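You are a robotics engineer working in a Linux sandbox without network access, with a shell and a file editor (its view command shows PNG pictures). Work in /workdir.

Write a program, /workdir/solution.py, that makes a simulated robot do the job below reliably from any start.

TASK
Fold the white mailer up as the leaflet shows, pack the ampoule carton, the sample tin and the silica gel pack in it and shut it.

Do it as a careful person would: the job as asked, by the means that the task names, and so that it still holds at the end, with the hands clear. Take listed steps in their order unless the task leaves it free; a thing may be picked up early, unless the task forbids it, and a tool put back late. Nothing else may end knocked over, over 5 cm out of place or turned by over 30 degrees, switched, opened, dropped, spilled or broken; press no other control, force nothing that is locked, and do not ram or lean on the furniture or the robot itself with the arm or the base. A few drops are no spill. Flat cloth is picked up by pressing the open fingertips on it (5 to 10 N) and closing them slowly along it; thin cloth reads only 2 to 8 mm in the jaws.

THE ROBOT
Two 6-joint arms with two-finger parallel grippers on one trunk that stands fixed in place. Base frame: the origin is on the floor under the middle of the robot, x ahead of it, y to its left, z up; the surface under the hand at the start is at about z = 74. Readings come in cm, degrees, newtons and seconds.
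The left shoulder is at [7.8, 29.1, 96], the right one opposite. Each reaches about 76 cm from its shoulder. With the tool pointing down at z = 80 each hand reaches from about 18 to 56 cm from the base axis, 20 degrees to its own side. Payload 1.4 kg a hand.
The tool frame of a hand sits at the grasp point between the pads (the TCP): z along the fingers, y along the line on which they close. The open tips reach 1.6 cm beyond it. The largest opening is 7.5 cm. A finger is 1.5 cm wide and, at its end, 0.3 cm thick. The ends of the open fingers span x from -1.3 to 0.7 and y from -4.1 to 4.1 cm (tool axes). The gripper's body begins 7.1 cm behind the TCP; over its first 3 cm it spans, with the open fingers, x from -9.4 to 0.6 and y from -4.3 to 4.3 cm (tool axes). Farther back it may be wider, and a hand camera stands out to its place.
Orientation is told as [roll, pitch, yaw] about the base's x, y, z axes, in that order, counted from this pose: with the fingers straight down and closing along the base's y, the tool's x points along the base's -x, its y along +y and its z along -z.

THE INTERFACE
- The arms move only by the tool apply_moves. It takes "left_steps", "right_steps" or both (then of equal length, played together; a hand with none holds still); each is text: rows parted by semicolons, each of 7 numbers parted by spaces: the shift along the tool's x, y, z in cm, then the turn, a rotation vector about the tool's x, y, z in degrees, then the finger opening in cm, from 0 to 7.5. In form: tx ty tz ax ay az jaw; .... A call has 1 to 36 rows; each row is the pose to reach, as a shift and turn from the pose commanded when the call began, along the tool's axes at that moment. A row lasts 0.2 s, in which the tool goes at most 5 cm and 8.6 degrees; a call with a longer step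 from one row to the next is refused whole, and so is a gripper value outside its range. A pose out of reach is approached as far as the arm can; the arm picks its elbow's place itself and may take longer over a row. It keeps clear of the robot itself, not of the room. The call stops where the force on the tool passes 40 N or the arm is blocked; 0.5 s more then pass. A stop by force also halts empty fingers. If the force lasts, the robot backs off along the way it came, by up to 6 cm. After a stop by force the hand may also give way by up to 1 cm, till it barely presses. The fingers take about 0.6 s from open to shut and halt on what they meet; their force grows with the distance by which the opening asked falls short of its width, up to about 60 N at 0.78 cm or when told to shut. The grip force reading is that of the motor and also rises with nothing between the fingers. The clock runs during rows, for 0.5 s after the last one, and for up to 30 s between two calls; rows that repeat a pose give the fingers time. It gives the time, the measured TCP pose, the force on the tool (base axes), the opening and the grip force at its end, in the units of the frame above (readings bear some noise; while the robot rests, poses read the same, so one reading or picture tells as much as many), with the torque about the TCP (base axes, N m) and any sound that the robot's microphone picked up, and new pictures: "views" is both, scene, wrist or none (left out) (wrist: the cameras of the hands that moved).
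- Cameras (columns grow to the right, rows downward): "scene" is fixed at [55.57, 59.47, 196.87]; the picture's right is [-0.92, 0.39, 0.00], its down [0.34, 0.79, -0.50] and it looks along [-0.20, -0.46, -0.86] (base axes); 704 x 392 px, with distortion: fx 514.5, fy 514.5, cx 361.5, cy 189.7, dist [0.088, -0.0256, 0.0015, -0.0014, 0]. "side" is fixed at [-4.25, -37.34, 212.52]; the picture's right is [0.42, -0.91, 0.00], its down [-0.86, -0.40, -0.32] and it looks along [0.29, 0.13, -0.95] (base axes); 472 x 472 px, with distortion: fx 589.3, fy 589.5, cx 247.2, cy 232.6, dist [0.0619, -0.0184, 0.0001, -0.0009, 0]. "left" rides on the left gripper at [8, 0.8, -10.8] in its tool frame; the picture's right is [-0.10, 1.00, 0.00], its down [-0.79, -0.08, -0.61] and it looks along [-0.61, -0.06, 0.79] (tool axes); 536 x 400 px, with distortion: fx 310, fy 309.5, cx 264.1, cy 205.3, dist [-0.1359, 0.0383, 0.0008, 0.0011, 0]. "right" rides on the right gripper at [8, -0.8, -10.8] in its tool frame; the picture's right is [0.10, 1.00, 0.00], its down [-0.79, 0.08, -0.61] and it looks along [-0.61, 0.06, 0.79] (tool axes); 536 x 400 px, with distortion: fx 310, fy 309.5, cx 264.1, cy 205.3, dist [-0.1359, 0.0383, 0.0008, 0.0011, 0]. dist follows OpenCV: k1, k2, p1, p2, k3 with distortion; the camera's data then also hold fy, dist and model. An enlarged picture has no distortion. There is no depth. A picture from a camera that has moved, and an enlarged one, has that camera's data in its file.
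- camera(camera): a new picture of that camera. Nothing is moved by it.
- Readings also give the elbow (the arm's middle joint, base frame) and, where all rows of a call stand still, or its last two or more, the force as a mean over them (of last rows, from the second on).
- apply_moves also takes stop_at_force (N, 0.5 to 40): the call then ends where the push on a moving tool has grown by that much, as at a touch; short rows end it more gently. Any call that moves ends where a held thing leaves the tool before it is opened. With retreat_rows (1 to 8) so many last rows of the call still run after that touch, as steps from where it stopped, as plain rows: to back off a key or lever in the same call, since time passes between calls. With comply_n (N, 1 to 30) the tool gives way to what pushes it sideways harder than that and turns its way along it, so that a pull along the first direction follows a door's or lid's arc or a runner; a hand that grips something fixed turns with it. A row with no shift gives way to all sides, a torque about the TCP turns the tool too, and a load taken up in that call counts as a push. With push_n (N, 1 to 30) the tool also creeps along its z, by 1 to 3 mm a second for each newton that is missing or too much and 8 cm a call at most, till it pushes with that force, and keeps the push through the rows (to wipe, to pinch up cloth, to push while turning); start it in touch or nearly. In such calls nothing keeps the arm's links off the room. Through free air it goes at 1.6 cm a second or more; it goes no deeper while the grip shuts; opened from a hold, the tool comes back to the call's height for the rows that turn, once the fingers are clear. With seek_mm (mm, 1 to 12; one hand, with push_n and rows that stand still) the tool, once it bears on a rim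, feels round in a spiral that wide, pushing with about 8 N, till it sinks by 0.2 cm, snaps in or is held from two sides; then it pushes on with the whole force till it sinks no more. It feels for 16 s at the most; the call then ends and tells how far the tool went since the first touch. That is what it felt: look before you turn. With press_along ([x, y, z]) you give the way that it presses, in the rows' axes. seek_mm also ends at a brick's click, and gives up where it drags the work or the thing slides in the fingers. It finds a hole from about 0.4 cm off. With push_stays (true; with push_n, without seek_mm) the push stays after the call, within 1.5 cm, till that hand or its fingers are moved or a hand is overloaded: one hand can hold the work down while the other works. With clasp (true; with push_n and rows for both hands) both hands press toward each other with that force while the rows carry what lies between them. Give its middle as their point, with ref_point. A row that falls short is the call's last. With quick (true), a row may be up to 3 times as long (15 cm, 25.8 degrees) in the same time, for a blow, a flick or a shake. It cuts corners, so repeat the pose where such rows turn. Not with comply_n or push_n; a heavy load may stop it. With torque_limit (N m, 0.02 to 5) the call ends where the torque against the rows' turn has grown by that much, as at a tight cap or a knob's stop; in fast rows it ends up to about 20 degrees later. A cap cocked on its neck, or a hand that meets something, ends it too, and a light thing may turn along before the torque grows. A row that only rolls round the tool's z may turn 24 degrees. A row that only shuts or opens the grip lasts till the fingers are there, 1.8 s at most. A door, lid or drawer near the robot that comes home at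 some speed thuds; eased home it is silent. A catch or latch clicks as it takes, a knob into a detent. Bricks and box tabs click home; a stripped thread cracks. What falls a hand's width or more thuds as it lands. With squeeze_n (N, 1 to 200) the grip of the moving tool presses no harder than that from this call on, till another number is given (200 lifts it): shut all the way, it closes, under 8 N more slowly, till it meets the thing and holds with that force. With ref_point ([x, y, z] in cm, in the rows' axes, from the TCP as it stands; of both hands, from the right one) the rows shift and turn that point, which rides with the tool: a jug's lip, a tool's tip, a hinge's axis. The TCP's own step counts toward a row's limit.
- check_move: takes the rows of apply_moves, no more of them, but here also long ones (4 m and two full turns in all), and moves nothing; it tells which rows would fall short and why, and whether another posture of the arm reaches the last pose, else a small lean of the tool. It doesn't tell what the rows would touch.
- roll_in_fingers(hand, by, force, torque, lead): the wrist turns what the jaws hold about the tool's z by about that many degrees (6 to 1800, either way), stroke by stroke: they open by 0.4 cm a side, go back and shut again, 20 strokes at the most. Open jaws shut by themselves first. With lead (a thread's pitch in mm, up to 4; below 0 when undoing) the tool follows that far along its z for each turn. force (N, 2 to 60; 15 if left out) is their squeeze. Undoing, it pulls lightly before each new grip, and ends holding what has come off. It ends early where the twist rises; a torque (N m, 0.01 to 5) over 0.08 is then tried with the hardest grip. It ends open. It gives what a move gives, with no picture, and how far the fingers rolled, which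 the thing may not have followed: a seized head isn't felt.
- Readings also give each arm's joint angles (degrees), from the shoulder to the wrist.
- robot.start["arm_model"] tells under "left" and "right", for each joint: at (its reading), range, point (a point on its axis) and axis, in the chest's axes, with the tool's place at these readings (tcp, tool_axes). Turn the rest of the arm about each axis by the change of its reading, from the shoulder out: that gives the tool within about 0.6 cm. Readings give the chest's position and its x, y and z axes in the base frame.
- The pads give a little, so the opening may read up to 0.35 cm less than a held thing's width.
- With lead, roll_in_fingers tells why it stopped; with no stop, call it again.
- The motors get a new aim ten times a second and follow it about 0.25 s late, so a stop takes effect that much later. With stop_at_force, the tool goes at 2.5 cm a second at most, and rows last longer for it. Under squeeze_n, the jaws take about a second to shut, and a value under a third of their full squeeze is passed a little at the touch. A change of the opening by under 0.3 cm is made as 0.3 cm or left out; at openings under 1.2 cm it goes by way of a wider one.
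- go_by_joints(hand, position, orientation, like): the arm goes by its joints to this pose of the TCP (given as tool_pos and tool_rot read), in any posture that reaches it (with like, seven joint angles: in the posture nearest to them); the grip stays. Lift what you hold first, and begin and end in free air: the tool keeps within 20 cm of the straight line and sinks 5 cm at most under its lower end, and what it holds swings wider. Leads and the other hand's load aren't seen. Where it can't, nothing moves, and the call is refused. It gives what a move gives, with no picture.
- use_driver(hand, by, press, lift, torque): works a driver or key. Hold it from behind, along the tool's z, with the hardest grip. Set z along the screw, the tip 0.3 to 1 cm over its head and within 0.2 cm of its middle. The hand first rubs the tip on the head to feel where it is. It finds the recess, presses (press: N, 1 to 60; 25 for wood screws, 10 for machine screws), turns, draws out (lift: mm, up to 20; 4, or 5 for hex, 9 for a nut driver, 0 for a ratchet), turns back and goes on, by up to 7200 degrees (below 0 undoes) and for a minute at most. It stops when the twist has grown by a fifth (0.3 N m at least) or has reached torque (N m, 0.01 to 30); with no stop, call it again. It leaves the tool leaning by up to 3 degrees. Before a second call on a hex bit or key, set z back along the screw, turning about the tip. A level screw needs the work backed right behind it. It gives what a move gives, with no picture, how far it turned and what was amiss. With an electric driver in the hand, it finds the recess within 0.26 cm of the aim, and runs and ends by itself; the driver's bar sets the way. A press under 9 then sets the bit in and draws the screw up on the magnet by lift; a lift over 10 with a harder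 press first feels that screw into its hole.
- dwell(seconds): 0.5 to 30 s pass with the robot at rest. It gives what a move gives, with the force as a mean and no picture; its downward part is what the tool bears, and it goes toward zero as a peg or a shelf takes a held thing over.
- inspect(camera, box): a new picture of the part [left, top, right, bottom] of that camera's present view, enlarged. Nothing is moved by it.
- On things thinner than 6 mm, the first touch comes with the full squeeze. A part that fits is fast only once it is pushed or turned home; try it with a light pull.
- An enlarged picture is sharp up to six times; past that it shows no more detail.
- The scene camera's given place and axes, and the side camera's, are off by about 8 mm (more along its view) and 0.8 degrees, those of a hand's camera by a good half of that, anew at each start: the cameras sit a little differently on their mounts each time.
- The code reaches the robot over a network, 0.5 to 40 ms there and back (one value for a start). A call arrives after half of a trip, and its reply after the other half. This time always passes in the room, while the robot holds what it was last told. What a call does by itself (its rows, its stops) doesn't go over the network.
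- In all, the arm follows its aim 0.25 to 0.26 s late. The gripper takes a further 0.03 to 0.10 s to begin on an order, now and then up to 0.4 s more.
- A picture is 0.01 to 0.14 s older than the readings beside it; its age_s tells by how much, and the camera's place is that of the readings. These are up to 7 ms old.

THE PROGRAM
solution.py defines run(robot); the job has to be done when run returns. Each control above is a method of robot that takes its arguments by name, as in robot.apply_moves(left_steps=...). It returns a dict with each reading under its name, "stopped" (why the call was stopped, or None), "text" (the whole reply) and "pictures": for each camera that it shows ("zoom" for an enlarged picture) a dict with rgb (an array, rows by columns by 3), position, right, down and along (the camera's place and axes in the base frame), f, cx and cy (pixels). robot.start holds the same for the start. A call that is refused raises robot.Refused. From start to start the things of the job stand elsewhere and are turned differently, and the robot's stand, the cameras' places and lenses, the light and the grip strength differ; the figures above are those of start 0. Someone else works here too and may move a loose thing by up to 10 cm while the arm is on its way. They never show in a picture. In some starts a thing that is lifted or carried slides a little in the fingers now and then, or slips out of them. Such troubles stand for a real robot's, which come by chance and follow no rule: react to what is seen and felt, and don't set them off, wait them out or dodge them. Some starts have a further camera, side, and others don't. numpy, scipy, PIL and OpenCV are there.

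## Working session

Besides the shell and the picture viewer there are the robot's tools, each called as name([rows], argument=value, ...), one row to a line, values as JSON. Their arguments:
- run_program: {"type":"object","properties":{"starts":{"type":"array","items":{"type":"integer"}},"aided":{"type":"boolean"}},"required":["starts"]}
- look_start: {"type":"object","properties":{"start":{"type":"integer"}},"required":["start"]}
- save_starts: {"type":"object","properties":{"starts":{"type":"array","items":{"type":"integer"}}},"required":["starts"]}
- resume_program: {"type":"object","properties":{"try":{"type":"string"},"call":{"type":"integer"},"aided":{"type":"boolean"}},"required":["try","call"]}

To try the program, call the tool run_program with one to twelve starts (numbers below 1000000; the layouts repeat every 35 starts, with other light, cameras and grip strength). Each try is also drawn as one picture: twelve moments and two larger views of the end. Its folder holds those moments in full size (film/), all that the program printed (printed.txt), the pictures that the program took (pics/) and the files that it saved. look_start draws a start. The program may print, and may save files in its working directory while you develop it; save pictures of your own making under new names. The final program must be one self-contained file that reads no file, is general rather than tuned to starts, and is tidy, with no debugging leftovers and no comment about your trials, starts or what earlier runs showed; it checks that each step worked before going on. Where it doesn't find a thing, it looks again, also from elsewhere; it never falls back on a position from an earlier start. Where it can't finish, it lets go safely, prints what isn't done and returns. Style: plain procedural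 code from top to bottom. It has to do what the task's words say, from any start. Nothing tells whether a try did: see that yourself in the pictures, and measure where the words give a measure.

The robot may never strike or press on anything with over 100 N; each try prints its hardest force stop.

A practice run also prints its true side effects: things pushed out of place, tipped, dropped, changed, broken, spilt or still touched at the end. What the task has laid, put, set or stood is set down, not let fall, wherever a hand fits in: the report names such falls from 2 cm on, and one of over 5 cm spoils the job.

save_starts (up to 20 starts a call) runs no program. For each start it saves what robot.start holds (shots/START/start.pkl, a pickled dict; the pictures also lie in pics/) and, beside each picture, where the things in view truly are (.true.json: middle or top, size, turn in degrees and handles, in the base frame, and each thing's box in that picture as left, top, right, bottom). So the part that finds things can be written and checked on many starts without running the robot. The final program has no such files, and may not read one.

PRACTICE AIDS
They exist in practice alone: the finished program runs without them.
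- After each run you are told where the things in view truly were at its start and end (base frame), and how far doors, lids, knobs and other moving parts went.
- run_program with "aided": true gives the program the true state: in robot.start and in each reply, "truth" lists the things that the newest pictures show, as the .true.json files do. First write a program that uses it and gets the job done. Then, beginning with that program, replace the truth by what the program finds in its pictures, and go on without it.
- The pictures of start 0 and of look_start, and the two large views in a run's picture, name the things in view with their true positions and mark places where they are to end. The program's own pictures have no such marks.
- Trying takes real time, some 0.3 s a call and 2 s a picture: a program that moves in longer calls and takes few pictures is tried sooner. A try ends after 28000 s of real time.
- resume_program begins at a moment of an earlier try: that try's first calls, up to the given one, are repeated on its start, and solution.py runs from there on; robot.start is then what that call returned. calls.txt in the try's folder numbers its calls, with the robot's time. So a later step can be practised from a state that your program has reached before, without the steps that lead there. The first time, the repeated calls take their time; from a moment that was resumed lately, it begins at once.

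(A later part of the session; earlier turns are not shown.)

```bash
cd /workdir && ls && wc -l src/*.py exp/common.py exp/mech.py tools/*.py
```

```text
build.py
exp
pics
runs
shots
solution.py
src
start0
tmp
tools
  197 src/arm.py
  119 src/calib.py
   48 src/head.py
   59 src/model.py
   82 src/touch.py
   79 src/vision.py
   94 exp/common.py
  204 exp/mech.py
   77 tools/calfit.py
   25 tools/calmodel.py
   13 tools/cam.py
   24 tools/dry.py
    6 tools/env.py
   24 tools/geo.py
   32 tools/kin.py
   15 tools/mont.py
   98 tools/plan.py
   36 tools/shape.py
   11 tools/summ.py
 1243 total
```

```bash
cd /workdir && cat exp/mech.py
```

```text
def edge_lift(hand,e,n,r,R,jaw=3,over=3.4,counter=6,upto=70,first=34,gap=.35):
    other=HANDS[hand=='left'];hp,hR,hj,hF=meant_pose(other)
    C=tip_corners(R,jaw);low=C[C[:,2]<C[:,2].min()+.3];p=W(*e,0)-Z*C[:,2].min()-n*(low@n).max()
    def at(a,o,dz=0):
        a=np.radians(a);return (p+(r-r*np.cos(a)+o)*n+(r*np.sin(a)+dz)*Z,R,jaw)
    held=lambda c:(hp,hR,hj,hF-c*n)
    move({hand:[at(0,-gap,3),at(0,-gap,.8)]})
    move({hand:[at(0,-gap,-.25)]},step=.3);p=p+(tip_pose(hand)[0]-p)[2]*Z
    move({hand:[at(0,-gap,-.05),at(0,over,.02*over)],other:[held(0),held(counter)]},step=.4)
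    move({hand:[at(0,over,.02*over+.9)]},step=.12)
    move({hand:[at(a,over,.1) for a in np.linspace(15,first,4)]},step=.35)
    move({hand:[at(first,-2.2),at(0,-1,1)],other:[held(0)]},step=1.2)
    move({hand:[at(0,-1,.1)]},step=.3);report('set','side')
    move({hand:[at(0,2,.15),at(15,2.2,-.2),at(30,2,-.6),at(45,1.4,-1)],other:[held(3)]},step=.5)
    move({hand:[at(a,.9,-1.3) for a in np.linspace(55,upto,3)],other:[held(0)]},step=.7)
def lift_wing():
    move({'left':[(W(-14,8,6),att(90,20,-12),3)],'right':[(W(8,12,6),att(118,35,0),0)]})
    hold('right',1,17.5,att(118,35,0),22);rebox()
    edge_lift('left',(-13.88,19.2),V(1,0,0),5.67,att(90,20,-14))
    p,R,j,_=meant_pose('left');move({'left':[(p+V(-5,0,0),R,j),(p+V(-7,0,2),R,j)]},step=1);report('wing','side')
    let_up('right')
def under_lid(c,t,l=0):
    R=keyed([0,90,130],[(95,12,-56),(80,0,-50),(80,5,-35)])(t+l)
    return (np.maximum(against('lid',{c:t,'lid':l},-6.6,18.5,R)+V(np.interp(t,[0,20,50],[-2.6,-1.3,0]),0,0),(0,-99,74.9)),R,0)
def crease_front():
    hold('right',0,-9,att(168,22,0),jaw=4.2);rebox()
    R=under_lid('base',0)[1]
    move({'left':[(W(-17,18.5,5),R,0)]});move({'left':[(W(-14,18.5,.7),R,0),(W(-11,18.5,.7),R,0)]},step=1)
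    move({'left':[under_lid('base',t) for t in (2,6,12,20)]},step=.7)
    move({'left':[under_lid('base',t) for t in np.linspace(28,60,5)]},step=1.5)
    move({'left':[under_lid('base',t) for t in (50,40,30,20,10,2)]+[(W(-12,18.5,.8),R,0)]},step=2)
    let_up('right',5)
def back_over():
    N=('front wall','back wall','lid','tuck flap','left back ear')
    hold('right',3,-3,att(125,22,-27),22,above=5);rebox()
    move({'left':[under_lid('back',t) for t in (2,6,12,20,30,45)]},step=.8)
    move({'left':[under_lid('back',t) for t in np.linspace(55,110,7)]},step=1.5);show(110,*N)
    R=att(5,15,-32);M=att(42,8,-36)
    at=lambda t,f,k=0,y=11.3,R=R:(contact('back',{'back':t},-4.5,y,R),R,0,f*normal('back',{'back':t+k}))
    move({'left':[at(111,3,0,14.5,M),at(113,5)]},step=.7);show('slid',*N)
    move({'left':[at(125,6),at(135,9)]},step=.4);show(135,*N)
    for t,f,k in((145,18,5),(151,22,5),(156,26,0),(160,29,0),(162,30,0)):
        move({'left':[at(t,f,k)]*2},step=.3);show(t,*N)
        if np.linalg.norm(force('left'))>33:break
    move({'left':[at(t,f,k) for t,f,k in((152,8,5),(140,5,5),(130,3,0),(115,2,0),(100,0,0),(80,0,0))]},step=.6);show('return',*N)
    p,R,j,_=meant_pose('left');move({'left':[(p+V(-14,2,-1),R,j),(W(-22,0,12),att(45,20,-10),0)]});report('back free','side')
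def front_over():
    let_up('right',3)
    hold('right',5.5,2,att(180,25,-4),above=3);rebox()
    N=('front wall','back wall','left front ear')
    A=keyed([17,85,150,170],[(176,14,-17),(174,26,-15),(171,34,-8),(171,32,-4)],-1);x=-4.5
    at=lambda t,f=0,k=0,o=0:(against('front',{'front':t},x,-np.interp(t,[100,140],[11,11.5]),A(t))+V(0,o,0),A(t),0,f*normal('front',{'front':t+k}))
    move({'left':[(W(-12,-11,9),att(4,14,8),0),(W(x,-13.4,3),A(0),0)]});move({'left':[(W(x,-13.2,.5),A(0),0)]},step=1)
    move({'left':[(W(x,-11.5,.5),A(0),0),(W(x,-10,.6),A(0),0),at(30,0,0,1.8),at(45,0,0,1.5)]},step=.4);show(45,*N)
    move({'left':[at(t,5) for t in(60,75)]},step=.6);show(75,*N)
    move({'left':[at(t,5) for t in(90,105,120,135)]},step=.6);show(135,*N)
    for t,f,k in((145,13,10),(153,17,10),(160,20,5),(162,22,0)):
        move({'left':[at(t,f,k)]*2},step=.3);show(t,*N)
    move({'left':[at(t,f,k) for t,f,k in((152,8,5),(140,5,5),(120,3,0),(100,1,0),(85,0,0),(75,0,0))]},step=.6)
    p,R,j,_=meant_pose('left');move({'left':[(p+V(0,-2.5,0),R,0),(p+V(-3,-3,7),R,0)]});report('front free','side')
EARS={'back ear R':[(0,-45,-2),(30,-4,29),(38,0,33),(48,6,35),(48,14,42)],'back ear L':[(95,4,52),(83,18,47),(74,23,33),(60,23,32),(52,20,35)],
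 'front ear R':[(39,11,0),(45,11,5),(130,27,16),(149,39,26),(179,35,17)],'front ear L':[(22,2,12),(52,18,25),(96,36,36),(150,39,23),(180,35,17)]}
EARY={'back ear R':[9.6,8.4,9.3,8.3],'back ear L':[7.8,8.4,9.3,8.3],'front ear R':[9.6,9,9.3,8.3],'front ear L':[9.6,9,9.3,8.3]}
def fold_ear(s,which,ang,upto=160,N=()):
    hand=HANDS[s>0];name='%s ear %s'%(which,'LR'[s>0])
    A=keyed([-45,25,95,128,160],EARS[name],s);t0=ang.get(name,0)
    def at(t,back=0):
        a={**ang,name:t};y=np.interp(t,[-45,25,95,140],EARY[name])*(-1 if which=='front' else 1)
        return ((against if t<100 else contact)(name,a,13.4*s,y,A(t))-back*normal(name,a),A(t),0)
    p,R,j=at(t0,1.3);way=V(2*s,0,4.5) if which=='front' else -5*R[:,2]
    swing(hand,p+1.7*way+Z,R,0);move({hand:[(p+way,R,0),(p,R,0),at(t0,.3)]},step=1.2)
    move({hand:[at(t) for t in np.linspace(t0,upto-15,13)[1:]]},step=.8);show(name,*N)
    move({hand:[at(upto)]*2},step=.4);show(name,*N)
    move({hand:[at(t) for t in np.linspace(upto,72,6)[1:]]},step=1.2);p,R,j=at(72)
    move({hand:[(p+V(2*s,0,1),R,0),(p+V(7*s,0,7),R,0)]});show('out',*N)
def start_side(s,N=()):
    hand=HANDS[s>0];other=HANDS[s<0];hp,hR,hj,hF=meant_pose(other);n=V(-s,0,0);R=att(90,10,14,s);jaw=3;r=13.6;over=2.6
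    C=tip_corners(R,jaw);low=C[C[:,2]<C[:,2].min()+.3];p=W(22.92*s,-.3,0)-Z*C[:,2].min()-n*(low@n).max()
    def at(a,o,dz=0):
        a=np.radians(a);return (p+(r-r*np.cos(a)+o)*n+(r*np.sin(a)+dz)*Z,R,jaw)
    held=lambda c:(hp,hR,hj,hF-c*n)
    move({hand:[at(0,-.4,7),at(0,-.4,.8)]})
    move({hand:[at(0,-.4,-.25)]},step=.3);p=p+(tip_pose(hand)[0]-p)[2]*Z
    move({hand:[at(0,-.4,-.05),at(0,over,.02*over)],other:[held(0),held(4)]},step=.4)
    move({hand:[at(0,over,.02*over+.9)]},step=.12)
    move({hand:[at(a,over,.1) for a in np.linspace(7,40,5)]},step=.4);show('first',*N)
    move({hand:[at(40,-4.5),at(20,-4,1),at(0,-2.5,3)],other:[held(0)]},step=1.5);report('set','side')
def nudge(s):
    hand=HANDS[s>0];R=att(176,20,-15,s)
    at=lambda t,f=0:(against('front',{'front':t},5*s,-10.5,R),R,0,f*normal('front',{'front':t}))
    p=at(62)[0];swing(hand,p+7*Z,R,0)
    move({hand:[(p,R,0),at(72)]});move({hand:[at(85,2),at(97,5),at(97,5)]},step=.4);show('front','front wall','back wall')
    move({hand:[at(85,1),at(72)]},step=.5);move({hand:[(p+7*Z,R,0)]});show('front','front wall','back wall')
    R=att(0,-45,5) if s>0 else att(85,4,-52)
    at=lambda t,f=0:(contact('back',{'back':t},8*s,9.3,R),R,0,f*normal('back',{'back':t}))
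    p=at(55)[0];swing(hand,W(22*s,0,10),att(60,0,20,s),0);swing(hand,p+V(12*s,0,5),R,0)
    move({hand:[(p+V(6*s,0,0),R,0),(p,R,0),at(72)]},step=1.2);move({hand:[at(85,3),at(97,7),at(97,7)]},step=.4);show('back','front wall','back wall','lid')
    move({hand:[at(85,1),at(70)]},step=.5);move({hand:[(p+V(6*s,0,0),R,0),(p+V(12*s,0,5),R,0)]});show('back','front wall','back wall','lid')
def pinching(s,t,jaw=0,up=0):
    R=turn(V(1,0,0),90-t)@att(180,33,0,s);return (W(*on_panel('front',{'front':t},2.5*s,-9.4-up)),R,jaw)
def tilt_front(s,t):
    hand=HANDS[s>0];p,R,j,F=meant_pose(hand);t0=S['front'];S['front']=t
    move({hand:[(p+pinching(s,t)[0]-pinching(s,t0)[0],turn(V(1,0,0),t0-t)@R,0,F)]},step=.3)
def press(hand,newtons):
    p,R,j,push=meant_pose(hand)
    for wanted in(.6*newtons,newtons):
        push=push-(wanted*Z-force(hand))*(.6,.6,1);move({hand:[(p,R,j,push)]},step=.3)
def pinch_front(s,w):
    hand=HANDS[s>0]
    swing(hand,*pinching(s,w,3.5,7));move({hand:[pinching(s,w,3.5)]},step=1.2);move({hand:[pinching(s,w)]*3});print('grip',S['reply'][hand+'_width'])
    S['front']=w
def raise_side(s,N=(),lean=78):
    hand=HANDS[s>0];w,t,i=(k+'LR'[s>0] for k in('wall ','top ','inner '))
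    A=keyed([0,45,90],[(90,8,52),(90,14,50),(90,22,42)],s);R=A(0);other=HANDS[s<0];hp,hR,hj,hF=meant_pose(other)
    swing(hand,W(26*s,-3,7),R,0)
    move({hand:[(W(25.5*s,-3,2),R,0),(W(24.5*s,-3,1),R,0)],other:[(hp,hR,hj),(hp+2.5*Z,hR,hj)]},step=1)
    move({hand:[(W(22*s,-3,1),R,0),(W(21.8*s,-3,2),R,0)]},step=.7);show('under',*N)
    move({hand:[(W(21.6*s,-3,2.6),R,0)],other:[(hp,hR,hj,-5*Z)]},step=.4)
    if lean:tilt_front(-s,lean)
    press(other,16);b=S['box'].copy();print(rebox()-b);show('down',*N)
    up=lambda a:(contact(w,{w:a},14.7*s,-2,A(a)),A(a),0,np.interp(a,[20,40,90],[2,4,4])*normal(w,{w:a}))
    move({hand:[(W(x*s,-2.5,z),R,0) for x,z in((20.8,4.3),(19.5,5.6),(17.5,5.6))]},step=.7);show('arc',*N)
    move({hand:[(W(15.8*s,-2,3.2),R,0),up(26)]},step=.8);show(26,*N)
    move({hand:[up(35),up(45)]},step=.5);show(45,*N)
    move({hand:[up(60),up(75),up(90)]},step=.5);show(90,*N)
def heard(): return S['reply']['text'].count('click')
def roll_side(s,N=(),first=True):
    hand=HANDS[s>0];other=HANDS[s<0];w,t,i=(k+'LR'[s>0] for k in('wall ','top ','inner '))
    A=keyed([0,45,90,130,180],[(90,22,42),(90,22,40),(90,25,28),(90,28,14),(90,30,2)],s)
    if S['front']!=88: tilt_front(-s,88);show('front',*N)
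    def over(f):
        a={w:90,t:min(f,80),i:max(f-80,0)};R=A(f);x=np.interp(f,[0,45,90,120,155],[18.8,18.8,19.3,19.85,22])*s
        jaw=max(0,(np.interp(f,[0,40,75,180],[11.5,11.5,9.6,9.45])-s*on_panel(i,a,x,0,-CARD/2)[0])/abs(R[:,1]@V(1,0,0)))
        return (contact(i,a,x,-.7,R,jaw,finger=s),R,jaw,normal(i,a)*np.interp(f,[0,20,75,120],[4,5,4,0]))
    def say(tag):show('%s w%.2f f%.0f'%(tag,S['reply'][hand+'_width'],S['reply'][hand+'_finger_force']),*N);extra()
    R=A(0);move({hand:[(contact(i,{w:90,t:10},x*s,-1.3,R),R,0,4*normal(w,{w:90})) for x in(16.6,18.8)]},step=.6)
    S['strict']=False
    move({hand:[over(f) for f in np.linspace(12,75,7)[1:]]},step=.6);say(75)
    move({hand:[over(f) for f in np.linspace(75,120,6)[1:]]},step=.6);say(120)
    if first: unpinch(other);pinch_ear(-s,80,76,N);unpinch(other);say('nudged')
    move({hand:[over(f) for f in np.linspace(120,160,6)[1:]]},step=.6);say(160)
    if not first: unpinch(other)
    R=att(90,30,0,s);at=lambda x,z,j,f=0:(W(x*s,-.7,z),R,j,-f*Z)
    move({hand:[at(8.6,1.4,2.6)]},step=.4);move({hand:[at(8.6,1.4,.8)]*2});say('shut')
    for k in range(4):
        move({hand:[at(8.95,1.5 if k else 1.1,.8,10)]*2},step=.3);say('drag')
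        if heard():break
        p=meant_pose(hand)[0];move({hand:[(p,R,2.4)]*2});move({hand:[at(8.95,2.6,2.4)]},step=.6);say('up');move({hand:[at(8.95,2.6,.8)]*2})
    p=meant_pose(hand)[0];move({hand:[(p,R,3)]*2});move({hand:[(p+7.5*Z,R,3)]},step=1.5);say('out');S['strict']=True
def unpinch(hand):
    p,R,j,_=meant_pose(hand);move({hand:[(p,R,j)]});move({hand:[(p,R,3)]*2});move({hand:[(p-8*R[:,2],R,3)]},step=1.5)
def pinch_ear(s,w,e,N=()):
    hand=HANDS[s>0];name='back ear '+'LR'[s>0]
    def at(t,e,jaw,up=0,f=0):
        R=turn(V(1,0,0),t-90)@att(90,25,0,s);p=W(*on_panel(name,{'back':t,name:e},12.6*s,9.6));return (p-up*R[:,2],R,jaw,-f*Z)
    swing(hand,*at(w,e,3.5,8)[:3]);move({hand:[at(w,e,3.5)]},step=1.2);move({hand:[at(w,e+6,0)]*3});print('grip',S['reply'][hand+'_width'])
    for t,f in((86,1),(91,3)):
        move({hand:[at(t,e+6,0,0,f)]*2},step=.3);show(t,*N);extra()
def stand_lid(l0=-35,N=()):
    R=att(0,-50,0);at=lambda l:(against('lid',{'back':89,'lid':l},6,18.5,R),R,0)
    p=at(l0-10)[0];swing('right',p+V(12,0,3),R,0)
    move({'right':[(p+V(6,0,0),R,0),(p,R,0)]},step=1.5)
    move({'right':[at(l) for l in np.linspace(l0,16,6)]},step=.8);show('stood',*N)
    move({'right':[at(-12)]},step=1);show('rest',*N)
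    move({'right':[(at(-12)[0]+V(10,0,0),R,0)]})
def crease_tuck(l=0,N=(),upto=95):
    def at(t,jaw,out=0,l=l):
        R=turn(V(1,0,0),t+l-1)@att(0,-58,0);return (W(*on_panel('tuck',{'back':89,'lid':l,'tuck':t},5.3,26.6))-out*R[:,2],R,jaw)
    move({'right':[at(0,5,12),at(0,5,5)]});move({'right':[at(0,5)]},step=1.5);move({'right':[at(0,0)]*3});print('grip',S['reply']['right_width'])
    move({'right':[at(t,0) for t in np.linspace(0,upto,10)[1:]]},step=1);show('creased',*N)
    move({'right':[at(t,0) for t in np.linspace(upto,50,4)[1:]]},step=1)
    move({'right':[at(50,3)]*2});move({'right':[at(50,3,7)]},step=1.5);show('out',*N)
def fold_wing(s,l=0,w0=0,N=()):
    hand=HANDS[s>0];name='wing '+'LR'[s>0];R=turn(V(1,0,0),l-1)@att(0,-52,0,s)
    def at(w,back=0):
        a={'back':89,'lid':l+np.interp(w,[0,20,80],[0,6,0]),name:w};v=np.interp(w,[60,130],[4.6,3.8])
        jaw=max(0,v*np.sin(np.radians(w))+np.interp(w,[0,60,100,125],[0,1.8,1.8,.7])) if w>0 else 0
        if w<=90:p=against(name,a,(8.21+v)*s,19.2,R)+R[:,1]*s*jaw/2
        else:p=contact(name,a,(8.21+v)*s,19.2,R,jaw,finger=-s)
        return (p+back*s*R[:,1],R,jaw)
    p=at(0,1.5)[0];swing(hand,p+V(6*s,0,2),R,0);move({hand:[(p,R,0)]},step=1.5)
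    move({hand:[at(w) for w in np.linspace(0,90,7)]},step=.8);show(90,*N)
    move({hand:[at(w) for w in (105,120,135,150)]},step=.6);show(150,*N)
    p=at(162)[0]
    for j in(1.2,.6):
        move({hand:[(p,R,j)]*2});show('w%.2f f%.0f'%(S['reply'][hand+'_width'],S['reply'][hand+'_finger_force']),*N);extra()
    move({hand:[(p,R,2.5)]*2});move({hand:[at(w) for w in(135,115,95,80)]},step=1)
    p,R,j,_=meant_pose(hand);move({hand:[(p+V(6*s,0,2),R,j)]});show('out',*N)
def brace():
    R=att(85,4,-52);p=contact('back',{'back':89},-3,10.6,R)
    swing('left',p+V(-14,2.5,3),R,0);move({'left':[(p+V(-8,2,0),R,0),(p+V(0,1.2,0),R,0)]},step=1.5);move({'left':[(p,R,0)]},step=.4)
def shut_lid(l0=0,t0=50,N=()):
    R=att(180,15,-28)
    def at(l,t,v,back=0):
        a={'back':89,'lid':l,'tuck':t};return (contact('tuck',a,2,23.84+v,R)-back*normal('tuck',a),R,0)
    p=at(l0,t0,4,1.5)[0];swing('right',p+V(3,0,5),R,0);move({'right':[(p,R,0)]},step=1.5)
    for L in([(l0,t0,4),(10,75,4),(20,85,4)],[(30,88,4),(42,92,4)],[(48,103,3.8),(53,113,3.6)],[(60,112,3.4),(67,108,3.2)]):
        move({'right':[at(*k) for k in L]},step=.5);show(L[-1][:2],*N);extra()
    p=at(67,108,3.2,2)[0];move({'right':[(p,R,0),(p+6*Z,R,0)]},step=1);show('off',*N)
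    R=att(180,15,0);at=lambda l,f=0:(contact('lid',{'back':89,'lid':l},2,22.3,R),R,0,-f*Z)
    move({'right':[(at(55)[0]+Z,R,0)]})
    for l,f in((75,2),(85,4),(91,4),(93,6)):
        move({'right':[at(l,f)]},step=.4);show(l,*N);extra()
    move({'right':[at(85),at(70),(at(70)[0]+5*Z,R,0)]},step=1);show('shut',*N)
```

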